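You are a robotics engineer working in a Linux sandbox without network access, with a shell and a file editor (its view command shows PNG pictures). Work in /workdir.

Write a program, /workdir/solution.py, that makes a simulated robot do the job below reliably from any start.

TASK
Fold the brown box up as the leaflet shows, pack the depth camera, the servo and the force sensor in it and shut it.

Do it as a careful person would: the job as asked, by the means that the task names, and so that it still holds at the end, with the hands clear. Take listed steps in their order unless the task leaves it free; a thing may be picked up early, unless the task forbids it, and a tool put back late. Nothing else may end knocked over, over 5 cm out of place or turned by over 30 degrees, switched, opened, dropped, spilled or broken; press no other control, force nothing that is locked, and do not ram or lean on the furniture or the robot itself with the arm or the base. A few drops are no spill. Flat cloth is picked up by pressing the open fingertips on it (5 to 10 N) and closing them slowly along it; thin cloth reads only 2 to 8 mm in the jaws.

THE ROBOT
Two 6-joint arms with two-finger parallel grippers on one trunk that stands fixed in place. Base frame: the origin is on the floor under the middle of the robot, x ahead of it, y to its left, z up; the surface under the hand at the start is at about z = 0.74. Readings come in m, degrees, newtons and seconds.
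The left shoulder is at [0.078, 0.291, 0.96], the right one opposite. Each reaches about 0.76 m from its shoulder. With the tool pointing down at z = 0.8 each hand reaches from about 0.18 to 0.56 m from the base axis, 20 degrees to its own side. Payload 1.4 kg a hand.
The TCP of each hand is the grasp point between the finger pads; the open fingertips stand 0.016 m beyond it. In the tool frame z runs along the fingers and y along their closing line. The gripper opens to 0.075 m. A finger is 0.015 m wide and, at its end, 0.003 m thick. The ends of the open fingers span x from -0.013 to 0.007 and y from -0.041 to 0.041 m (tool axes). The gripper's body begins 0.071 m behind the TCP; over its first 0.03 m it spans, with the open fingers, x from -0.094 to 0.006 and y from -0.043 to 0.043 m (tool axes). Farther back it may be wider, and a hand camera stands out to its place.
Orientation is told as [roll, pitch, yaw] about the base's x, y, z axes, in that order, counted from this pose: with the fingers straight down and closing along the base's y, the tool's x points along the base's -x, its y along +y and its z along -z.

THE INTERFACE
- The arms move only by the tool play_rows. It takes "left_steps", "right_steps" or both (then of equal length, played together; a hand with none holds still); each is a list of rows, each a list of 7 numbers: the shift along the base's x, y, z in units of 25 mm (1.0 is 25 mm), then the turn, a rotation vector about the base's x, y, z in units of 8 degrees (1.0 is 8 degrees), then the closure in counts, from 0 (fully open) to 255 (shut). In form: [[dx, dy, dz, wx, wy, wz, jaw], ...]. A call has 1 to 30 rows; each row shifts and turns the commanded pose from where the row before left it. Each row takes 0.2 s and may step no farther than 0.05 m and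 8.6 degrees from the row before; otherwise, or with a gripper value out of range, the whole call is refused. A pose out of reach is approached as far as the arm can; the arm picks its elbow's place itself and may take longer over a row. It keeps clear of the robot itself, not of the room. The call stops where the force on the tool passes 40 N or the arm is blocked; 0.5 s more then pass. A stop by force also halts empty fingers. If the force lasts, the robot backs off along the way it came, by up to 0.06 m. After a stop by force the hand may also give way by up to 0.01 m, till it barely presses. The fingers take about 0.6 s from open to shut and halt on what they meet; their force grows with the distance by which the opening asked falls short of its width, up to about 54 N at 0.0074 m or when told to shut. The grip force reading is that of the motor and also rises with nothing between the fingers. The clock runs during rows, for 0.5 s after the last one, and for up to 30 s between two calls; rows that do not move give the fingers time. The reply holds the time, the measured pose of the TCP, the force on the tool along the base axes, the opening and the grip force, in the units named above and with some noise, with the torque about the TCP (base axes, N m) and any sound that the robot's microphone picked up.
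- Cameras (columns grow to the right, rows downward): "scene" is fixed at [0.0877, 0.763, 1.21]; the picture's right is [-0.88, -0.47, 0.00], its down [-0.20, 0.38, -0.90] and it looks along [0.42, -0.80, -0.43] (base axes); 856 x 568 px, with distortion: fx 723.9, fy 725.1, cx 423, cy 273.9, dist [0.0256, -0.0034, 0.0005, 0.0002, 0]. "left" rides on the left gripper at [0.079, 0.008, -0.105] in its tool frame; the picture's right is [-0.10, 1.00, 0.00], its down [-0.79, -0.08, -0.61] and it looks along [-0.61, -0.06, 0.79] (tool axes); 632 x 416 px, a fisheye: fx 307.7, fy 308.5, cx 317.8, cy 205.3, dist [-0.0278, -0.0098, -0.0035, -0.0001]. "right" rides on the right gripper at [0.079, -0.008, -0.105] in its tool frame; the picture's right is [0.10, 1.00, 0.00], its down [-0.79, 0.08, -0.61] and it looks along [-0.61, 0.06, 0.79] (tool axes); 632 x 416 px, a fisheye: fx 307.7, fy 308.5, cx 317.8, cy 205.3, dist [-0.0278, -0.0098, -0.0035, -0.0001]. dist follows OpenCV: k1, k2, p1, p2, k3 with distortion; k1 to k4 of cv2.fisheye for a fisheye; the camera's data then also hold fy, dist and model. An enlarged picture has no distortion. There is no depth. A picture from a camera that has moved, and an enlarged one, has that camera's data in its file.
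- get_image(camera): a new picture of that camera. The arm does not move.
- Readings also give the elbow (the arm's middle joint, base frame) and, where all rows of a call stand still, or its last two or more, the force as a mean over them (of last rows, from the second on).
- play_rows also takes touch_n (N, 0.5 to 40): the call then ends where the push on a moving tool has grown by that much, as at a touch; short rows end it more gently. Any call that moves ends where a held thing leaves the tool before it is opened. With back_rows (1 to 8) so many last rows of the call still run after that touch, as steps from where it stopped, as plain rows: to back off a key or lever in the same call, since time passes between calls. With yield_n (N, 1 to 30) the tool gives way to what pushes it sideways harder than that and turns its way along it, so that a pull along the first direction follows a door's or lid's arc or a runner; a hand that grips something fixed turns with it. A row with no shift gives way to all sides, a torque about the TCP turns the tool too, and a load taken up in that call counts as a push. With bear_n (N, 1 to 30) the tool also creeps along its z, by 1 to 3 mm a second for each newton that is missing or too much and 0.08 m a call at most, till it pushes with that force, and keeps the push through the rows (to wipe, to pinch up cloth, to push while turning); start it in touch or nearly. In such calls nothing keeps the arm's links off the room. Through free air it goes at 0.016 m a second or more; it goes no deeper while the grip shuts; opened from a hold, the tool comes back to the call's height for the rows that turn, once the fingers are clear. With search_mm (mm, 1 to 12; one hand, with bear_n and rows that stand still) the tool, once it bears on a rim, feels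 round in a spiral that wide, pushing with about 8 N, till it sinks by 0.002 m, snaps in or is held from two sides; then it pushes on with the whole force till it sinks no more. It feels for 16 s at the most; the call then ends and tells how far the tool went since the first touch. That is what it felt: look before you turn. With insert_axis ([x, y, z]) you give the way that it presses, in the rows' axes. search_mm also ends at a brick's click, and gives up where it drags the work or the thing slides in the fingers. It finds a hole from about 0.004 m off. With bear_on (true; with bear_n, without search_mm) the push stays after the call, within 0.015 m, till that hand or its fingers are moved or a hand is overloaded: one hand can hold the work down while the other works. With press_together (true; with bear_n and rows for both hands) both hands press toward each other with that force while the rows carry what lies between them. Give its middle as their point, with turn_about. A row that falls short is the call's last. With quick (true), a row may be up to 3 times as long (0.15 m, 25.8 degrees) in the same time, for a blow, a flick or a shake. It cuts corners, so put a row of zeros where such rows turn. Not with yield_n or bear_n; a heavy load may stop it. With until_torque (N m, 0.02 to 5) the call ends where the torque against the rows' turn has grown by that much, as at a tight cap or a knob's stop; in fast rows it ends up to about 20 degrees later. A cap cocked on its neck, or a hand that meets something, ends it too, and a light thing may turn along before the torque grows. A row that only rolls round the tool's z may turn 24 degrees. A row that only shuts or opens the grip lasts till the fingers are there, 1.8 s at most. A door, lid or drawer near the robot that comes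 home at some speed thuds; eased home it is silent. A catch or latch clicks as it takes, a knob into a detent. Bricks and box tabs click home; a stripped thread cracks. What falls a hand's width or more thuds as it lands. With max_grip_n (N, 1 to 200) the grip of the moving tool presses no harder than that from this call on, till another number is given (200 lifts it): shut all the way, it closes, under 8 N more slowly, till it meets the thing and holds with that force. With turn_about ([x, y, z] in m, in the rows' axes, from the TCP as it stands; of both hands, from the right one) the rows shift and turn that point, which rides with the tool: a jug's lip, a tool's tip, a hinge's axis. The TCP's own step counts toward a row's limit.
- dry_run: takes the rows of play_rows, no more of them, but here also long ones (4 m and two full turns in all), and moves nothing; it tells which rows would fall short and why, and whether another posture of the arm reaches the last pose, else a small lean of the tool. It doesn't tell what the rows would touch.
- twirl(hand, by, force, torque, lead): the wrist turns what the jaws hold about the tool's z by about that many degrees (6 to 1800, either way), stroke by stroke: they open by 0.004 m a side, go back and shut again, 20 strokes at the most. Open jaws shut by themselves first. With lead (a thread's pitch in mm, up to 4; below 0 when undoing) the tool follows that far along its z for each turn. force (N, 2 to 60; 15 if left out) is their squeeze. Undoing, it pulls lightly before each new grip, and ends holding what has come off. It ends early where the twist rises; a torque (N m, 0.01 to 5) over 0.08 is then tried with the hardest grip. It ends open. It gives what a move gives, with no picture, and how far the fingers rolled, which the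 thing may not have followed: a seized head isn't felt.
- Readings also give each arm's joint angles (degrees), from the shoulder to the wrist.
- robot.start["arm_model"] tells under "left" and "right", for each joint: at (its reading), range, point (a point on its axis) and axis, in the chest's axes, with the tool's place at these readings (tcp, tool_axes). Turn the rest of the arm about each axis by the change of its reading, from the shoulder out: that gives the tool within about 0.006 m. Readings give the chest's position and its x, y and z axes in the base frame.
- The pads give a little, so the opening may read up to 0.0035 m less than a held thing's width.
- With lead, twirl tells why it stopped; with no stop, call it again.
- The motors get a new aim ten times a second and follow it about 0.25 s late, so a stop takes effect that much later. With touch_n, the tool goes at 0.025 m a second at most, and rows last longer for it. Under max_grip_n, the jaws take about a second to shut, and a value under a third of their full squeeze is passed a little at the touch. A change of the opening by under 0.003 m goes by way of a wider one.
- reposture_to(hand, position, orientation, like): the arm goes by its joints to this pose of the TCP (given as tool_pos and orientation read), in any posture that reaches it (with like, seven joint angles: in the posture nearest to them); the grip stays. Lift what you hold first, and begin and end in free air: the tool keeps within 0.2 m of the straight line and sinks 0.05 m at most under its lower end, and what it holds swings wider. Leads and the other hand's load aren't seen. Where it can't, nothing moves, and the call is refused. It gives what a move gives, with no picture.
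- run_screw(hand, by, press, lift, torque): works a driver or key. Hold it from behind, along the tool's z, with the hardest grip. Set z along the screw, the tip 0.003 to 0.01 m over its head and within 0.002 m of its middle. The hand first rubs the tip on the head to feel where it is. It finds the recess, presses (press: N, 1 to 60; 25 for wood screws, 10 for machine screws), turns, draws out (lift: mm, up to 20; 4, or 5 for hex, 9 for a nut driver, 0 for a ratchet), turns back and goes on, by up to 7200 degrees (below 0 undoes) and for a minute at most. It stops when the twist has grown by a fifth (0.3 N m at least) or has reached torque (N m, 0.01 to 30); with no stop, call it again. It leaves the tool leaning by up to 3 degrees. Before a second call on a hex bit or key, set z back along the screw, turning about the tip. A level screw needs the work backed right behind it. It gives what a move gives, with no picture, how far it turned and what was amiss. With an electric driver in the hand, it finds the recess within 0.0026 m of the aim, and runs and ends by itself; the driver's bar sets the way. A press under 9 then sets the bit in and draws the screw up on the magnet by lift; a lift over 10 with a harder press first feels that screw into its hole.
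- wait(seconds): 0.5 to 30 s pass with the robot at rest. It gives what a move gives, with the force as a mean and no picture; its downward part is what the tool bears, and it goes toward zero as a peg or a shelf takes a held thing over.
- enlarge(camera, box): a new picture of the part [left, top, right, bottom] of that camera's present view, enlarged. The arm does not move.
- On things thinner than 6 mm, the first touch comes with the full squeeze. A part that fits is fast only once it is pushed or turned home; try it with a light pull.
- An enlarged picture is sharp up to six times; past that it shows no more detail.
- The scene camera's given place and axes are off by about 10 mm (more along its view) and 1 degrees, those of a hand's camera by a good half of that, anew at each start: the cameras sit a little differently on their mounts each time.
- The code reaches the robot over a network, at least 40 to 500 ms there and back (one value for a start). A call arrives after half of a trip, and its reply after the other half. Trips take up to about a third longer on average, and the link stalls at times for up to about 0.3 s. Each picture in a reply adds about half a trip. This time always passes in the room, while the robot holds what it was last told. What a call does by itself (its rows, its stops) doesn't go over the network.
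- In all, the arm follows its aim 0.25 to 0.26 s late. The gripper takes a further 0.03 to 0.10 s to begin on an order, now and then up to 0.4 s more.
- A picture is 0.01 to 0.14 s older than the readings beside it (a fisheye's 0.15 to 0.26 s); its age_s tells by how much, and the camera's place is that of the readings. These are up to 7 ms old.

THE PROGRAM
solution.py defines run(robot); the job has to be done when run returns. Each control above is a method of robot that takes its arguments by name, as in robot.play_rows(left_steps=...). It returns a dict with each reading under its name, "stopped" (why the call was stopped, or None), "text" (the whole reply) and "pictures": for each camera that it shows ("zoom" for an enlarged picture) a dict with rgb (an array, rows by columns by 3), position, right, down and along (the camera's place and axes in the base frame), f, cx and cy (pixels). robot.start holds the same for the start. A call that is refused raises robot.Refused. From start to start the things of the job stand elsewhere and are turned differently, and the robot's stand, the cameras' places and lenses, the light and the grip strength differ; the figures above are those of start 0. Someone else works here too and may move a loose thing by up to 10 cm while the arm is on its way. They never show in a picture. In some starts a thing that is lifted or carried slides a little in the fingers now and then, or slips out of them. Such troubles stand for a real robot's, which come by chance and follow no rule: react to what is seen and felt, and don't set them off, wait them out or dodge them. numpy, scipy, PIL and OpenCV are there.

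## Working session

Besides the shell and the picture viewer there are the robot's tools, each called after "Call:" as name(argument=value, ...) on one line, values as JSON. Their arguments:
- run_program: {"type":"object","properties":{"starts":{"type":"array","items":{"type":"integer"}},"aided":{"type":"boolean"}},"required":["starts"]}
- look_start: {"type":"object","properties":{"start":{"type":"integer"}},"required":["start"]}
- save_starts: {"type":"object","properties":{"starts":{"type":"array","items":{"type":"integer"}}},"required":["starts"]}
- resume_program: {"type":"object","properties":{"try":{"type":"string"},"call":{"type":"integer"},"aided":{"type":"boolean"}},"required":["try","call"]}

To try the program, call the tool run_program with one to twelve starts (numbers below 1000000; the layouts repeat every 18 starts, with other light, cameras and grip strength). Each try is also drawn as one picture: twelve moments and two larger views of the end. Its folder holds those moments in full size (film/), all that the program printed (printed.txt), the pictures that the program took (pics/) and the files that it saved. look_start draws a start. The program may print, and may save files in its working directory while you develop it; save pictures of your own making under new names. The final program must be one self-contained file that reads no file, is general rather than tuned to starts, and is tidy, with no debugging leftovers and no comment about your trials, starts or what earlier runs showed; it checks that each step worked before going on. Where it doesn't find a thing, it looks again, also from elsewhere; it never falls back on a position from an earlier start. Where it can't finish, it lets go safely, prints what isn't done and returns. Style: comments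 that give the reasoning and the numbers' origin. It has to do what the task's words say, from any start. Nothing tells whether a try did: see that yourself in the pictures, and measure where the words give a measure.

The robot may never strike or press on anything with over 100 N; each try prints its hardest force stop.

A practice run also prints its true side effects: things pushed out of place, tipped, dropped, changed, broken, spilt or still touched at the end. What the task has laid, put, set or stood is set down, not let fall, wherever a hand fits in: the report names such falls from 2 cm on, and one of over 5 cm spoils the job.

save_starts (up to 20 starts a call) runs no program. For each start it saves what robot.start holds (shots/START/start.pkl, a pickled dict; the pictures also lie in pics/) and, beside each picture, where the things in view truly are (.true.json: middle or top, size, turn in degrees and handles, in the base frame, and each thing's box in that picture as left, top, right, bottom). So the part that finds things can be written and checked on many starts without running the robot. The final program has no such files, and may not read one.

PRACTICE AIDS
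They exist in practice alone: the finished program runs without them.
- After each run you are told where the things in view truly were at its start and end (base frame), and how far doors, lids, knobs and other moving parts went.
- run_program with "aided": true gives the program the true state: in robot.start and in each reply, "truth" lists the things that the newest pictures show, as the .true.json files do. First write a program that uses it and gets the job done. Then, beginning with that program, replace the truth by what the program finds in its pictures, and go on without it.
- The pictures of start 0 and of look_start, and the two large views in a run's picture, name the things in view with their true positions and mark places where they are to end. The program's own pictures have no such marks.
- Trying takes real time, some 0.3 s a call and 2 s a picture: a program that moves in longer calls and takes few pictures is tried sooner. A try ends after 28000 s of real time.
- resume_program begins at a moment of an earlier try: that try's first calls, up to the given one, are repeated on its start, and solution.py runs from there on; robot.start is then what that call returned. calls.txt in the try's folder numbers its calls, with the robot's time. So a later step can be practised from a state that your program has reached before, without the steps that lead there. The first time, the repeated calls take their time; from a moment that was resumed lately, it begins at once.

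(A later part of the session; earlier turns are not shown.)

```bash
cd /workdir && ls && wc -l src/*.py
```

```text
bt
cal11.pkl
cal2.pkl
cal6.pkl
cam.py
ct
dev.py
ed.py
fake.py
flatfit.py
kin.py
lay.py
lg
log.txt
mk.py
mont.py
off.py
old
pics
prim.py
prim2.py
r2.py
r2a.py
r2c.py
r2d.py
r3.py
r3a.py
r3c.py
rall.py
rb.py
runs
rv.py
s1.py
shots
sm
solution.py
src
start0
t10.py
t11.py
t12.py
t13.py
t14.py
t15.py
t2.py
t4.py
t7.py
t8.py
t9.py
uses
v
x
   170 src/a_geom.py
   145 src/b_box.py
   298 src/c_track.py
   125 src/d_room.py
   208 src/e_arm.py
   134 src/f_plan.py
   269 src/g_work.py
   223 src/h_carry.py
   623 src/i_job.py
  2195 total
```

```bash
cd /workdir && cat src/i_job.py
```

```text
# ---------------------------------------------------------------- folding
# A crease that is held bent for some seconds keeps about 0.68 of what it was bent beyond
# 15 degrees. So a panel that is to stay square must be folded to about 150.
LATCHED = {'front': 89.4, 'top': 83, 'inner': 96, ('side', 1): 89, ('side', -1): 89,
           ('front ear', 1): 90, ('front ear', -1): 90}     # the angles that the tabs lock


def ray(degrees):
    return np.array([cosd(degrees), sind(degrees)])


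def on_inner(front, rolled, along, off):
    """(out, up) from the front crease: a point off the inner wall's outer face, when that has
    rolled by so many degrees from the front wall's plane."""
    return 45 * ray(front) + 6.7 * ray(front + 0.65 * rolled) + along * ray(front + rolled) + off * ray(front + rolled - 90)


def on_lid(back, lid, along, off):
    """(out, up) from the back crease: a point off the lid's outer face."""
    return 45 * ray(back) + along * ray(back + lid) + off * ray(back + lid - 90)


def on_flap(back, lid, flap, along, off):
    return on_lid(back, lid, 128, 0) + along * ray(back + lid + flap) + off * ray(back + lid + flap - 90)


def carried_by(name):
    """A panel and those that hang on it."""
    return [other for other, panel in PANELS.items() if PANELS[name].index in panel.line]


def stances(arms, pitches=(0, 10, 20, 30, -10, -20)):
    """Options for a hand that works across a crease: its camera to either side, and its lean along the crease."""
    return [(0.25 * abs(pitch) + 3 * (arm.pose()[0][2] > 0.9), arm, (camera, pitch))
            for arm in arms for camera in (1, -1) for pitch in pitches]


class Folder(Packer):
    VAR = 2

    def bite(self, name, to):
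        """Bends a panel toward an angle within one hand: one fingertip pins its parent, the other pad
        holds its edge, and the hand rolls inward. The squeeze draws the fingertip into the crease, where
        it can't slide. To fold a standing panel right over, it stands farther in, and the jaws do the work."""
        edge = 'inner' if name == 'top' else name
        length = 49.5 if name == 'top' else PANELS[name].length
        flat, over = self.bent(edge) < 13, self.bent(edge) > 40
        start = -3 * flat                  # at first the outer tip is a card's thickness lower

        def inside_by():
            return min(OPEN - 6 - length * cosd(self.bent(edge)), length + 2) if over else 4

        def width():
            return inside_by() + length * cosd(self.bent(edge)) + CARD / 2 * sind(self.bent(edge))

        def press(by):
            return np.interp(by, [20, 45], [22, 16])

        def plan(box, camera, pitch, along, roll):
            crease, low, wide = Crease(box, name), 1.5 + 6 * sind(abs(pitch)), min(OPEN, width() + 9)
            return [tip_aim(crease.point(-inside_by(), up, along), facing(crease.out, camera, -by, pitch), gap, -crease.out, -force * Z)
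                    for up, by, gap, force in ((max(25, 12 + length * sind(self.bent(edge))), start, wide, 0),
                                               (low, start, wide, press(0)), (low, roll, wide - 12, press(roll)))]

        room = 45 if name[0] == 'side' else 18
        # A finger that leans along the crease would reach a flat panel's edge only with its corner.
        options = [(cost + 0.02 * abs(along) + flat * max(0, abs(stance[1]) - 8) + 2.5 * less, arm, (*stance, along, roll))
                   for cost, arm, stance in stances(self.arms) for along in (0, room, -room)
                   for less, roll in enumerate([29] if over else np.minimum([50, 44, 38, 32], to))]
        action, (_, down, _) = self.alone(plan, options, carried_by(name))
        arm, crease, before, roll = action.arm, Crease(self.box, name), self.bent(edge), action.settings[3]
        self.bear(arm, down)
        # The links flex under the press, unseen by the readings: so the roll is counted from the pose as now read.
        landed, pivot = arm.pose()[1], arm.tip(-crease.out)

        def pinning(by, gap, force):
            # The squeeze draws the inner fingertip toward the crease; the arm takes some of that over.
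            return arm.boosted(tip_aim(pivot, turn(crease.axis, by - start) @ landed, gap, -crease.out,
                                       -force * (Z + np.interp(by, [start, 8], [0, 0.1]) * crease.out)))

        def span(by):
            """The opening for a roll: a hard squeeze on a flat panel, else what folds it as far as goes or is wanted."""
            if over:
                fold = 80 + (to - 80) * by / roll
                return (CARD / 2 * (1 + cosd(fold)) + inside_by() * sind(fold)) / sind(fold - by)
            return length - 9 if flat else max(0, 2 + length * cosd(to - roll))

        # The jaws close slowly, or their jolt would stop the call.
        for gap, enough in zip(width() - np.array([1.5, 4.5, 7.5, 10.5]), (10, 8, 0) if flat else (2, 0)):
            going = self.play({arm: [(arm.told_q, now) for now in np.arange(gap, arm.told_gap, 1.2)[::-1]]}, max_grip_n=200)
            if arm.grip > enough or not going:
                break
        if flat and going and self.VAR == 0:
            going = self.play({arm: [(arm.told_q, now) for now in np.arange(span(0), arm.told_gap, 1.2)[::-1]]}, max_grip_n=200)
        # The roll goes in short calls, so that the press can be kept up between them.
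        rolled = start
        for rolls in np.linspace(start, roll, 33)[1:].reshape(8, -1):
            if flat and not (going and arm.grip > 1):
                break
            # While friction alone holds the fingertip, the hand must not pull on it; later it must not let the box wander.
            pivot = np.where(Z + (before + rolled < 18), arm.tip(-crease.out), pivot)
            gaps, grip = [span(by) for by in rolls], 7 if over else 200 if flat else 22
            if flat and self.VAR == 1 and rolled == start:
                gaps = [arm.told_gap] * 4
            if flat and self.VAR == 2:
                gaps = np.linspace(arm.told_gap, span(0), 5)[1:]
            if flat and self.VAR == 3:
                grip = 30
            aims = [pinning(by, max(now, arm.gap - 3) if over else arm.gap, press(by)) for by, now in zip(rolls, gaps)]
            going = self.play({arm: [(q, now) for (q, _), now in zip(self.way(arm, aims), gaps)]}, max_grip_n=grip)
            rolled = rolls[-1]
            if going:
                arm.keep_up(press(rolled))
        if arm.grip > 1 or not flat:
            self.wait(3)
        if not flat and arm.gap < inside_by() * cosd(roll) + length * (0.33 if over else 1):
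            self.jaws(arm, span(roll), max_grip_n=16 if over else 35)
            self.wait(4)
        arm.boost, arm.told_gap, folded = 0, arm.gap, over or not flat and arm.gap < span(roll) + 10
        self.leave(arm, pinning(rolled, arm.gap, 10), pinning(rolled, min(OPEN, length + 20), 6), pinning(rolled, OPEN, 0).moved(Z * 0.01),
                   pinning(rolled / 2, OPEN, 0).moved(Z * 0.05), pinning(0, OPEN, 0).moved(Z * 0.075))
        guesses = [('top', 6, 3), ('inner', 12, 10)] if name == 'top' else [(name, min(75, 0.55 * to) if folded else before + 15, 25)]
        # A side that is folded right over levers its ears back against the flat walls.
        guesses += [(ear, self.angle(ear) - 1, 4) for ear in carried_by(name)[1:] if not flat and name != 'top']
        self.look_across(arm, crease.out, guesses)

    def look_across(self, arm, out, guesses):
        """Looks at a panel from beyond its edge and from well inside its crease: in any one view
        it may be seen edge-on, or its edge may move along the line of sight."""
        (p, R), views = arm.pose(), []

        def plan(_, shift, yaw):
            return [Aim(p + shift * MM * out, turn(Z, yaw) @ R, OPEN)]

        for far in (70, -90):
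            options = [(abs(far - shift - 88 * out @ turn(Z, yaw) @ R[:, 0]) / 5 + abs(yaw) / 50, arm, (shift, yaw))
                       for shift in (-90, -60, -20, 0, 30, 60) for yaw in (0, 25, -25, 50, -50)]
            self.travel(arm, self.choose(plan, options, busy=self.other_balls(arm, 0.015)).aims(self.box)[0])
            views.append(self.view(arm))
        self.look(arm, guesses, views)

    def holding_spots(self, name):
        """Where the other hand can pin the blank while one works at the front or at the back."""
        if name == 'front':
            return [('back', 0, 92), ('lid', 0, 140), ('lid', 0, 180), ('lid', 0, 220)]
        if self.tracker.fixed:
            return [('base', u, -35) for u in (0, 45, -45)] + [('top', u, -118) for u in (0, 70, -70)]
        return [('top', u, -116) for u in (0, 70, -70)] + [('inner', u, -150) for u in (70, -70)]

    def push_ear(self, name, to):
        """Sweeps an ear in with a pad. It pushes low, where the side wall doesn't give way."""
        end = name[0].split()[0]
        arm = self.roles()[end == 'back']

        def plan(box, ahead, lean):
            crease = Crease(box, name)
            up, inward = crease.axis * np.sign(crease.axis[2]), unit(crease.up * [1, 1, 0])
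            tilt = turn(unit(cross(Z, arm.chain.point[0] - crease.at)), lean)

            def at(angle, clear=0, force=0.0):
                along, push = ray(angle) @ [crease.out, crease.up], ray(angle + 90) @ [crease.out, crease.up]
                R = (tilt @ turn(cross(Z, inward), np.interp(angle, [60, 120], [0, 8]))
                     @ turn(cross(crease.out, inward), ahead) @ facing(cross(-crease.out, Z)))
                slant = max(0, ahead - angle)          # then the ear's end meets the pad first
                clear = (clear + CARD / 2 + 13 * sind(slant)) / cosd(slant) + 4 * max(0, sind(angle - 90 - ahead))
                point = crease.at + (along * (crease.length - 13) - up * 12 - push * clear - 6 * R[:, 0]) * MM
                aim = tip_aim(point, R, 36, -inward, push * force)
                # A fingertip that scrapes over the blank would catch in a crease.
                lowest = aim.p[2] + (R[2, 2] * TIP - np.abs(R[2, :2]) @ [0.006, 0.021]) - box.t[0][2]
                return aim.moved(Z * max(0, 9 * MM - lowest))

            beside = at(crease.angle, 13 + 33 * norm(up[:2]))      # the ear's upper edge overhangs
            return [beside.moved(Z * 0.05), beside,
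                    *[at(angle, 0, 0.8) for angle in np.linspace(crease.angle, to, 10)[1:]],
                    at(to - 30), at(to - 55, 3), at(to - 55, 3).moved(Z * 0.05)]

        def tight(*stance):
            beside = plan(self.box, *stance)[1]
            return max(0, 5 - hand_distance(beside.p, beside.R, beside.gap, points).min())

        points = self.obstacles()
        action = self.choose(plan, [(0.3 * abs(lean) + 0.05 * abs(ahead - 10) + 3 * tight(ahead, lean), arm, (ahead, lean))
                                    for ahead in range(-40, 41, 10) for lean in (0, 6, 12, 20, 28, -6)], list(PANELS))
        self.hold_down(action, self.holding_spots(end), 22)
        aims = self.begin(action)
        self.move(arm, aims[1], step=15)
        self.settle(arm, aims[1], 2)
        self.move(arm, *aims[2:-3], step=8)
        self.wait(5)
        self.move(arm, *aims[-3:], step=15)
        self.look(arm, [(name, 75, 33), (('side', name[1]), self.angle(('side', name[1])) - 3, 9)])

    def square_side(self, name):
        """A side that gave way under its ears is pushed a little past upright with a pad."""
        arm = self.roles()[0]

        def plan(box, camera, pitch):
            crease = Crease(box, name)
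            along = -35 * np.sign(crease.axis @ box.R[0][:, 1])
            return [tip_aim(crease.point(out, up, along), facing(crease.out, camera, 0, pitch), 50, crease.out)
                    for out, up in ((28, 62), (28, 30), (-2, 30), (20, 32), (20, 65))]

        action = self.choose(plan, stances([arm]), list(PANELS))
        self.hold_down(action, self.holding_spots('front'), 22)
        aims = self.begin(action)
        self.move(arm, *aims[1:3], step=10)
        self.move(arm, *aims[3:], step=12)
        self.look(arm, [(name, 82, 18)])

    def pin_base(self, action):
        self.hold_down(action, [('base', u, v) for u in (0, 40, -40) for v in (32, 20)], 25)

    def raise_front(self):
        """A leaning finger slides under the inner wall, whose creases were bitten, and lifts both walls."""
        arm = self.roles()[0]

        def plan(box, camera, pitch):
            crease, low = Crease(box, 'front'), 3.5 + 6 * sind(abs(pitch))
            stops = [((115, 35), 0), ((108, low), 0), ((85, low), 0)] + [
                (on_inner(front, rolled, 30, off), force) for front, rolled, off, force in (
                    (8, 22, 6, 1), (18, 26, 3, 1), (32, 32, 1.5, 1), (48, 37, 1.5, 1.3), (64, 41, 1.5, 1.6),
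                    (80, 44, 1.5, 2), (60, 30, 1.5, 0), (40, 20, 3, 0))] + [((85, 75), 0), ((75, 115), 0)]
            return [tip_aim(crease.point(*at), facing(crease.out, camera, 35, pitch), OPEN, crease.out, -crease.out * force)
                    for at, force in stops]

        action = self.choose(plan, stances([arm]), list(PANELS))
        self.pin_base(action)
        aims = self.begin(action)
        self.move(arm, aims[1], step=12)
        self.settle(arm, aims[1])
        self.move(arm, *aims[2:-4], step=6)
        self.wait(4)
        self.move(arm, *aims[-4:], step=12)
        self.look_across(arm, Crease(self.box, 'front').out, [('front', 42, 20), ('inner', self.angle('inner'), 8)])

    def crease_top(self):
        """Of the narrow top's two creases, whichever gives first goes on giving, and that must be
        the first one. So the pads clamp the second, and the hand rolls about the first."""
        arm = self.roles()[0]

        def plan(box, camera, pitch):
            crease = Crease(box, 'front')
            front, wall = crease.angle, crease.angle + self.bent('inner')
            stops = ((front, wall, 72, 36, 0), (front, wall, -3, 36, 0), (front, wall - 10, -3, 0, 0), (38, 85, -3, 0, 5),
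                     (38, 120, -3, 0, 5), (42, 97, -3, 0, 0), (42, 92, -3, 30, 0), (42, 90, 72, 40, 0))
            return [tip_aim(crease.point(*45 * ray(front) + along * ray(wall)), facing(crease.out, camera, 90 - wall, pitch),
                            gap, None, force * ray(front - 90) @ [crease.out, Z]) for front, wall, along, gap, force in stops]

        action = self.choose(plan, stances([arm]), list(PANELS))
        self.hold_down(action, self.holding_spots('front'), 22)
        aims = self.begin(action)
        self.move(arm, aims[1], step=12)
        self.settle(arm, aims[1])
        self.move(arm, aims[2], swing=2, max_grip_n=30)
        self.move(arm, *aims[3:5], step=4, swing=2)
        self.wait(5)
        self.move(arm, *aims[5:], step=12, swing=5)
        self.look_across(arm, Crease(self.box, 'front').out, [('front', 40, 15), ('top', 45, 20), ('inner', 6, 4)])

    def rolled(self):
        """The rolled inner wall is hard to see, but nothing else keeps the front wall upright."""
< truncated lines 264-311 >
...rolled() and self.clicks < 2:
            self.latch()
        if self.rolled() and self.clicks:
            self.tracker.fix(LATCHED)
            self.look(arm)

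    def latch(self):
        """A press on the rolled wall's ridge clicks its tabs home."""
        arm = self.roles()[0]

        def plan(box, camera, pitch):
            crease = Crease(box, 'front')
            aim = tip_aim(self.ridge(box), facing(crease.out, camera, 0, pitch), 0)
            return [aim.moved(Z * 0.03), aim.pushing(-28 * Z)]

        action = self.choose(plan, stances([arm]), list(PANELS))
        self.pin_base(action)
        press = self.begin(action)[1]
        if not self.rolled():
            return
        arm.pressing = True
        self.bear(arm, press.pushing(-14 * Z))
        for force in (22, 28, 28):
            if self.clicks < 2:
                self.move(arm, arm.bearing(press.pushing(-force * Z)))
        self.ease_off(arm)

    @staticmethod
    def ridge(box):
        return box.point('top', [0, -118, 0])

    def raise_back(self):
        """One hand tips the tray up by its front wall, so that the other can get under the lid.
        That one then stays there while the tray is set down again, and pushes the back wall upright."""
        front, back = self.roles()

        def pushing(box, camera, pitch):
            crease = Crease(box, 'back')

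            def at(tilt, wall, lid):
                return on_lid(tilt + wall, lid, 60, 5) + 140 * (ray(tilt) - ray(0))

            # Pushed near its crease, the lid stays almost straight, so its wings pass the back ears.
            stops = [((235, 50), 60, 0), ((170, 38), 60, 0), ((80, 38), 60, 0), (at(25, 12, 15), 60, 0)]
            stops += [(at(tilt, wall, 13), lean, 3 * ray(tilt + wall + 105)) for tilt, wall, lean in (
                (17, 27, 56), (8, 44, 51), (0, 62, 45), (0, 78, 38), (0, 90, 32))]
            stops += [(at(0, 70, 10), 35, 0), (on_lid(40, 5, 60, 12), 50, 0), (on_lid(35, 5, 150, 25), 55, 0)]
            return [tip_aim(crease.point(*point), facing(crease.out, camera, lean, pitch), 0, None,
                            force * np.ones(2) @ [crease.out, Z]) for point, lean, force in stops]

        def tipping(box, camera, pitch):
            crease = Crease(box, 'front')
            grip = tip_aim(self.ridge(box) - Z * 13.5 * MM, facing(crease.out, camera, 0, pitch), 30)
            tipped = [Aim(crease.at + turn(crease.axis, -tilt) @ (grip.p - crease.at), turn(crease.axis, -tilt) @ grip.R, 0,
                          -force * Z, torque=crease.axis * torque) for tilt, force, torque in (
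                (0, 4, 0), (12, 4, 0), (25, 4, 0), (17, 8, 0.4), (8, 8, 0.4), (0, 8, 0.4))]
            return [grip.moved(Z * 0.04), grip, *tipped]

        self.park(back)
        tip = self.begin(self.choose(tipping, stances([front]), list(PANELS)))
        push = self.choose(pushing, stances([back]), list(PANELS)).aims(self.box)
        self.move(front, tip[1], step=12)
        self.jaws(front, 0, max_grip_n=35)
        if not 5 < front.gap < 13:
            raise Trouble('the front wall is not between the fingers')
        self.travel(back, push[0])
        self.settle(back, push[0], 2)
        self.move(front, *tip[2:5], swing=4)
        self.move(back, *push[1:4], step=10)
        for held, pushed in zip(tip[5:], push[4:]):
            self.play({front: self.way(front, [held]), back: self.way(back, [pushed])}, step=6, swing=3)
        self.move(back, *push[7:9], step=6)
        self.wait(4)
        self.move(back, *push[9:], step=10)
        here = Aim(*front.pose(), 25)
        self.move(front, here)
        self.move(front, here.moved(Z * 0.07), step=15)
        self.tracker.guess('back', 45, 15)
        self.look_round()

    def shut(self):
        """One hand holds the tray by its ridge while the other folds the lid over, its lower finger
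        behind the back wall. Then the first pushes the flap in behind the front wall. The flap
        was creased short of square, so it springs against that wall and keeps the lid shut."""
        front, back = self.roles()

        def lid_pad(box, camera, pitch, point, lean, gap, force=(0, 0)):
            crease = Crease(box, 'back')
            return tip_aim(crease.point(*point), facing(crease.out, camera, lean, pitch), gap, -crease.out,
                           np.array(force) @ [crease.out, Z])

        def flap_tip(box, camera, pitch, point, lean=25, force=(0, 0), gap=0):
            crease = Crease(box, 'back')
            return tip_aim(crease.point(*point), facing(-crease.out, camera, lean, pitch), gap, None,
                           np.array(force) @ [crease.out, Z])

        def folding(box, *stance):
            wall, lid = self.angle('back'), self.angle('lid')
            lean = max(40, 100 - wall - lid)
            stops = [(on_lid(wall, lid, 150, 30), lean, 0), (on_lid(wall, lid, 60, 14), lean, 0),
                     (on_lid(66, 8, 60, 5), 42, 0, (-2, 1)), (on_lid(78, 10, 60, 5), 38, 0, (-2.5, 0)),
                     (on_lid(90, 12, 60, 5), 32, 0, (-3, -1))]
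            stops += [(on_lid(90, lid, 60, off), lean, 71, (out, -3.5)) for lid, off, lean, out in (
                (24, 4, 28, -2), (35, 3, 28, -1.7), (45, 2.5, 28, -1.5), (58, 1.5, 30, -1.3), (64, 1.5, 33, -1))]
            return [lid_pad(box, *stance, *stop) for stop in stops]

        def tucking(box, *stance):
            out = (self.ridge(box) - Crease(box, 'back').at) @ Crease(box, 'back').out / MM
            return [flap_tip(box, *stance, (out, 75), 35), flap_tip(box, *stance, (out, 46), 35, (0, -12)),
                    flap_tip(box, *stance, (out - 1, 50), 35), flap_tip(box, *stance, (-178, 72)),
                    flap_tip(box, *stance, (-178, 90))]

        fold = self.choose(folding, stances([back]), list(PANELS))
        tuck = self.choose(tucking, stances([front]), list(PANELS), fold.balls())
        self.park(back)
        hold = self.begin(tuck)
        self.bear(front, hold[1])
        front.pressing = True
        box, aims = self.box, fold.aims(self.box)
        self.travel(back, aims[0])
        self.settle(back, aims[0], 1.5)
        self.move(back, aims[1], step=15, max_grip_n=200)
        self.move(back, *aims[2:-1], step=4)
        self.tracker.guess('back', 90, 2)
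        # The wings must have gone in by now, or the fingertip would have been held back.
        if (back.tip(-Crease(box, 'back').out) - aims[-2].at)[2] > 10 * MM:
            self.move(back, *[aim.slack() for aim in aims[-3::-1]], step=8)
            self.look(front, [('back', 55, 10), ('lid', 20, 12)])
            raise Trouble('the wings did not go in')
        front.pressing = False
        self.move(front, *hold[2:-1], step=12)

        def both(to, flap, off, push, step=4):
            ahead = flap_tip(seen, *tuck.settings, on_flap(90, min(to, 75), flap, 25, off), force=(push, 0))
            behind = lid_pad(box, *fold.settings, on_lid(90, 64 + to - lid, 60, 1.5), 35, 71, (-1 - 0.7 * push, push / 3 - 4))
            self.play({front: self.way(front, [ahead]), back: self.way(back, [behind])}, step=step)

        # The flap's end passes over the ridge only while the lid is less than 70 degrees down.
        for passing in (67, 64, 61):
            self.move(front, hold[-1], step=12)
            self.move(back, aims[-1], step=4)
            self.look(front, [('lid', 64, 8), ('flap', self.angle('flap'), 3)])
            seen, lid, flap = self.box, self.angle('back') + self.angle('lid') - 90, self.angle('flap')
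            both(passing, flap, 12, 0, step=6)
            for angle, push in ((flap + 5, 2), (84, 5), (96, 6.5)):
                both(passing, angle, 5, push)
            both(78, 92, 5, 6)
            # A flap that stands on the ridge holds the finger up.
            tucked = front.force[2] < 13
            both(82 if tucked else passing, 92, 24, 0, step=8)
            if tucked:
                break
        both(86, 70, 28, 0, step=8)
        self.wait(3)
        self.press_lid(front, self.flush(seen, *tuck.settings))
        off = lid_pad(box, *fold.settings, on_lid(90, 86, 62, 3), 32, OPEN)
        self.move(back, off, off.moved(0.05 * (Z + Crease(box, 'back').out)), step=8)
        self.ease_off(front)
        self.move(front, Aim(*front.pose(), OPEN).moved(Z * 0.05))
        self.tracker.guess('lid', 90, 8)
        self.look_round()

    def flush(self, box, camera, pitch):
        """With one fingertip on the lid and the other on the ridge, the lid goes down just flush."""
        crease = Crease(box, 'front')
        aim = tip_aim(self.ridge(box), facing(crease.out, camera, 0, pitch), 16, crease.out).moved(-crease.out * 2 * MM)
        return [aim.moved(Z * 0.035), aim.pushing(-14 * Z)]

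    def press_lid(self, arm, aims):
        self.move(arm, aims[0], step=12)
        self.settle(arm, aims[0], 2)
        arm.pressing = True
        self.bear(arm, aims[1])
        self.wait(6)

    def press_again(self):
        action, aims = self.alone(self.flush, stances(self.roles()[:1]), list(PANELS))
        self.press_lid(action.arm, aims)
        self.wait(20)
        self.look_round()


# ---------------------------------------------------------------- the job
class Job(Folder):
    def __init__(self, robot, start):
        super().__init__(robot, start)
        self.undone, self.folding, self.lost = 'all', False, False

    def step(self, what, done, act, tries=3):
        """Repeats act, which is told how often it was tried before, till done() holds."""
        self.undone, slack = what, 45
        for tried in range(tries):
            if done() and not self.lost:
                return
            try:
                if self.lost:
                    self.recover()
                    if done():
                        return
                if self.folding and self.angle('back') < 8 and self.off_place() > slack:
                    self.drag()
                    slack = 45
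                act(tried)
            except (Trouble, self.robot.Refused) as trouble:
                print(f'{what}: {trouble}; looking again')
                self.lost, slack = True, 15 if isinstance(trouble, OutOfReach) else 45
        if self.lost:
            self.recover()
        if not done():
            raise Trouble('it did not work')

    def bend(self, what, name, least, wanted, act, tries):
        """Works on a crease till it keeps the wanted angle, but only once more after it has kept the least that will do."""
        needed = [wanted]

        def attempt(tried):
            before = self.bent(name)
            act(tried)
            needed.append(least if before > least else wanted)

        self.step(what, lambda: self.bent(name) > needed[-1], attempt, tries)

    def let_go(self):
        """Opens the hands that are down at the work, and takes them straight up."""
        for arm in self.arms:
            here = Aim(*arm.pose(), min(OPEN, arm.gap + 25) if arm.gap > 2 else arm.told_gap)
            if here.p[2] < TABLE + 0.09:
                self.leave(arm, here, here.moved(Z * 0.03), here.moved(Z * 0.08))
            arm.pressing, arm.spots = False, None

    def recover(self):
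        self.let_go()
        if self.edge is not None:
            self.look_round()
        self.lost = False

    def lay(self, *borne):
        """Clears the work place of things, and lays the box there."""
        self.folding, self.place = False, self.work_place(borne)
        for name in THINGS:
            self.step(f'set the {name} aside', lambda: name not in self.things or not self.in_the_way(name, self.things[name]),
                      lambda _: self.set_aside(name), 5)
        # The arms can mostly make do with a box that didn't quite get there.
        with suppress(Trouble):
            self.step('lay the box straight', lambda: self.off_place() < 25, lambda _: self.drag(), 4)
        self.folding = True

    def lay_out(self):
        self.step('find the blank', lambda: self.edge is not None, lambda _: self.survey())
        for name in THINGS:
            self.step(f'find the {name}', lambda: name in self.things, lambda _: self.look_round(), 2)
        self.lay()

    def sides(self):
        for name in (('side', 1), ('side', -1)):
            self.bend('fold a side up', name, 76, 81, lambda _: self.bite(name, 151), 14)

    def fold_ears(self, ear, wanted):
        for name in ((ear, 1), (ear, -1)):
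            # An ear short of square overhangs its wall's crease, and that wall then jams on it.
            self.bend('fold an ear in', name, 83, wanted, lambda tried: self.push_ear(name, min(153 + 3 * tried, 162)), 6)

    def ears(self):
        self.lay()
        self.fold_ears('back ear', 84.5)
        self.fold_ears('front ear', 84.5)
        for name in (('side', 1), ('side', -1)):
            self.bend('square a side', name, 60, 78, lambda _: self.square_side(name), 4)

    def front_wall(self):
        self.step('crease the inner wall', lambda: self.bent('inner') > 12.5, lambda _: self.bite('top', 42), 8)
        self.step('raise the front wall', lambda: self.angle('front') > 30, lambda _: self.raise_front())
        self.step("crease the wall's top", lambda: self.angle('top') > 32, lambda _: self.crease_top())

    def inner_wall(self):
        self.step('roll the inner wall over till its tabs click', lambda: self.tracker.fixed, lambda _: self.roll_over(), 5)

    def fold_wing(self, name):
        self.bend('fold a wing in', name, 82, 86, lambda _: self.bite(name, 153 + 8 * (self.angle(name) > 78)), 14)

    def wings(self):
        near = self.roles()[0].side
        self.lay((87 * near, 215), (20, 245), (-20, 245))
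        self.fold_wing(('wing', near))
        self.step('fold the flap in', lambda: self.angle('flap') > 48, lambda _: self.bite('flap', 102), 12)
        self.lay()
        self.fold_wing(('wing', -near))

    def back_wall(self):
        self.lost = True                   # the ears are looked at anew, in case they were brushed
        self.fold_ears('back ear', 83)
        self.step('raise the back wall', lambda: self.angle('back') > 35, lambda _: self.raise_back())

    def contents(self):
        for name in list(THINGS)[::-1]:
            self.step(f'pack the {name}', lambda: self.packed(name),
                      lambda _: self.pack(name) if name in self.things else self.look_round(), 7)

    def lid(self):
        self.bend('shut the lid', 'lid', 174, 177.5, lambda _: self.press_again() if self.bent('lid') > 165 else self.shut(), 5)


def run(robot):
    job = Job(robot, robot.start)
    try:
        for stage in (job.lay_out, job.sides, job.ears, job.front_wall, job.inner_wall, job.wings, job.back_wall,
                      job.contents, job.lid):
            stage()
        print('The box is folded, packed and shut.')
    except (Trouble, robot.Refused) as trouble:
        print(f'Not done: {job.undone} ({trouble}), nor what comes after that.')
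    job.let_go()
    job.park(*job.arms)
```

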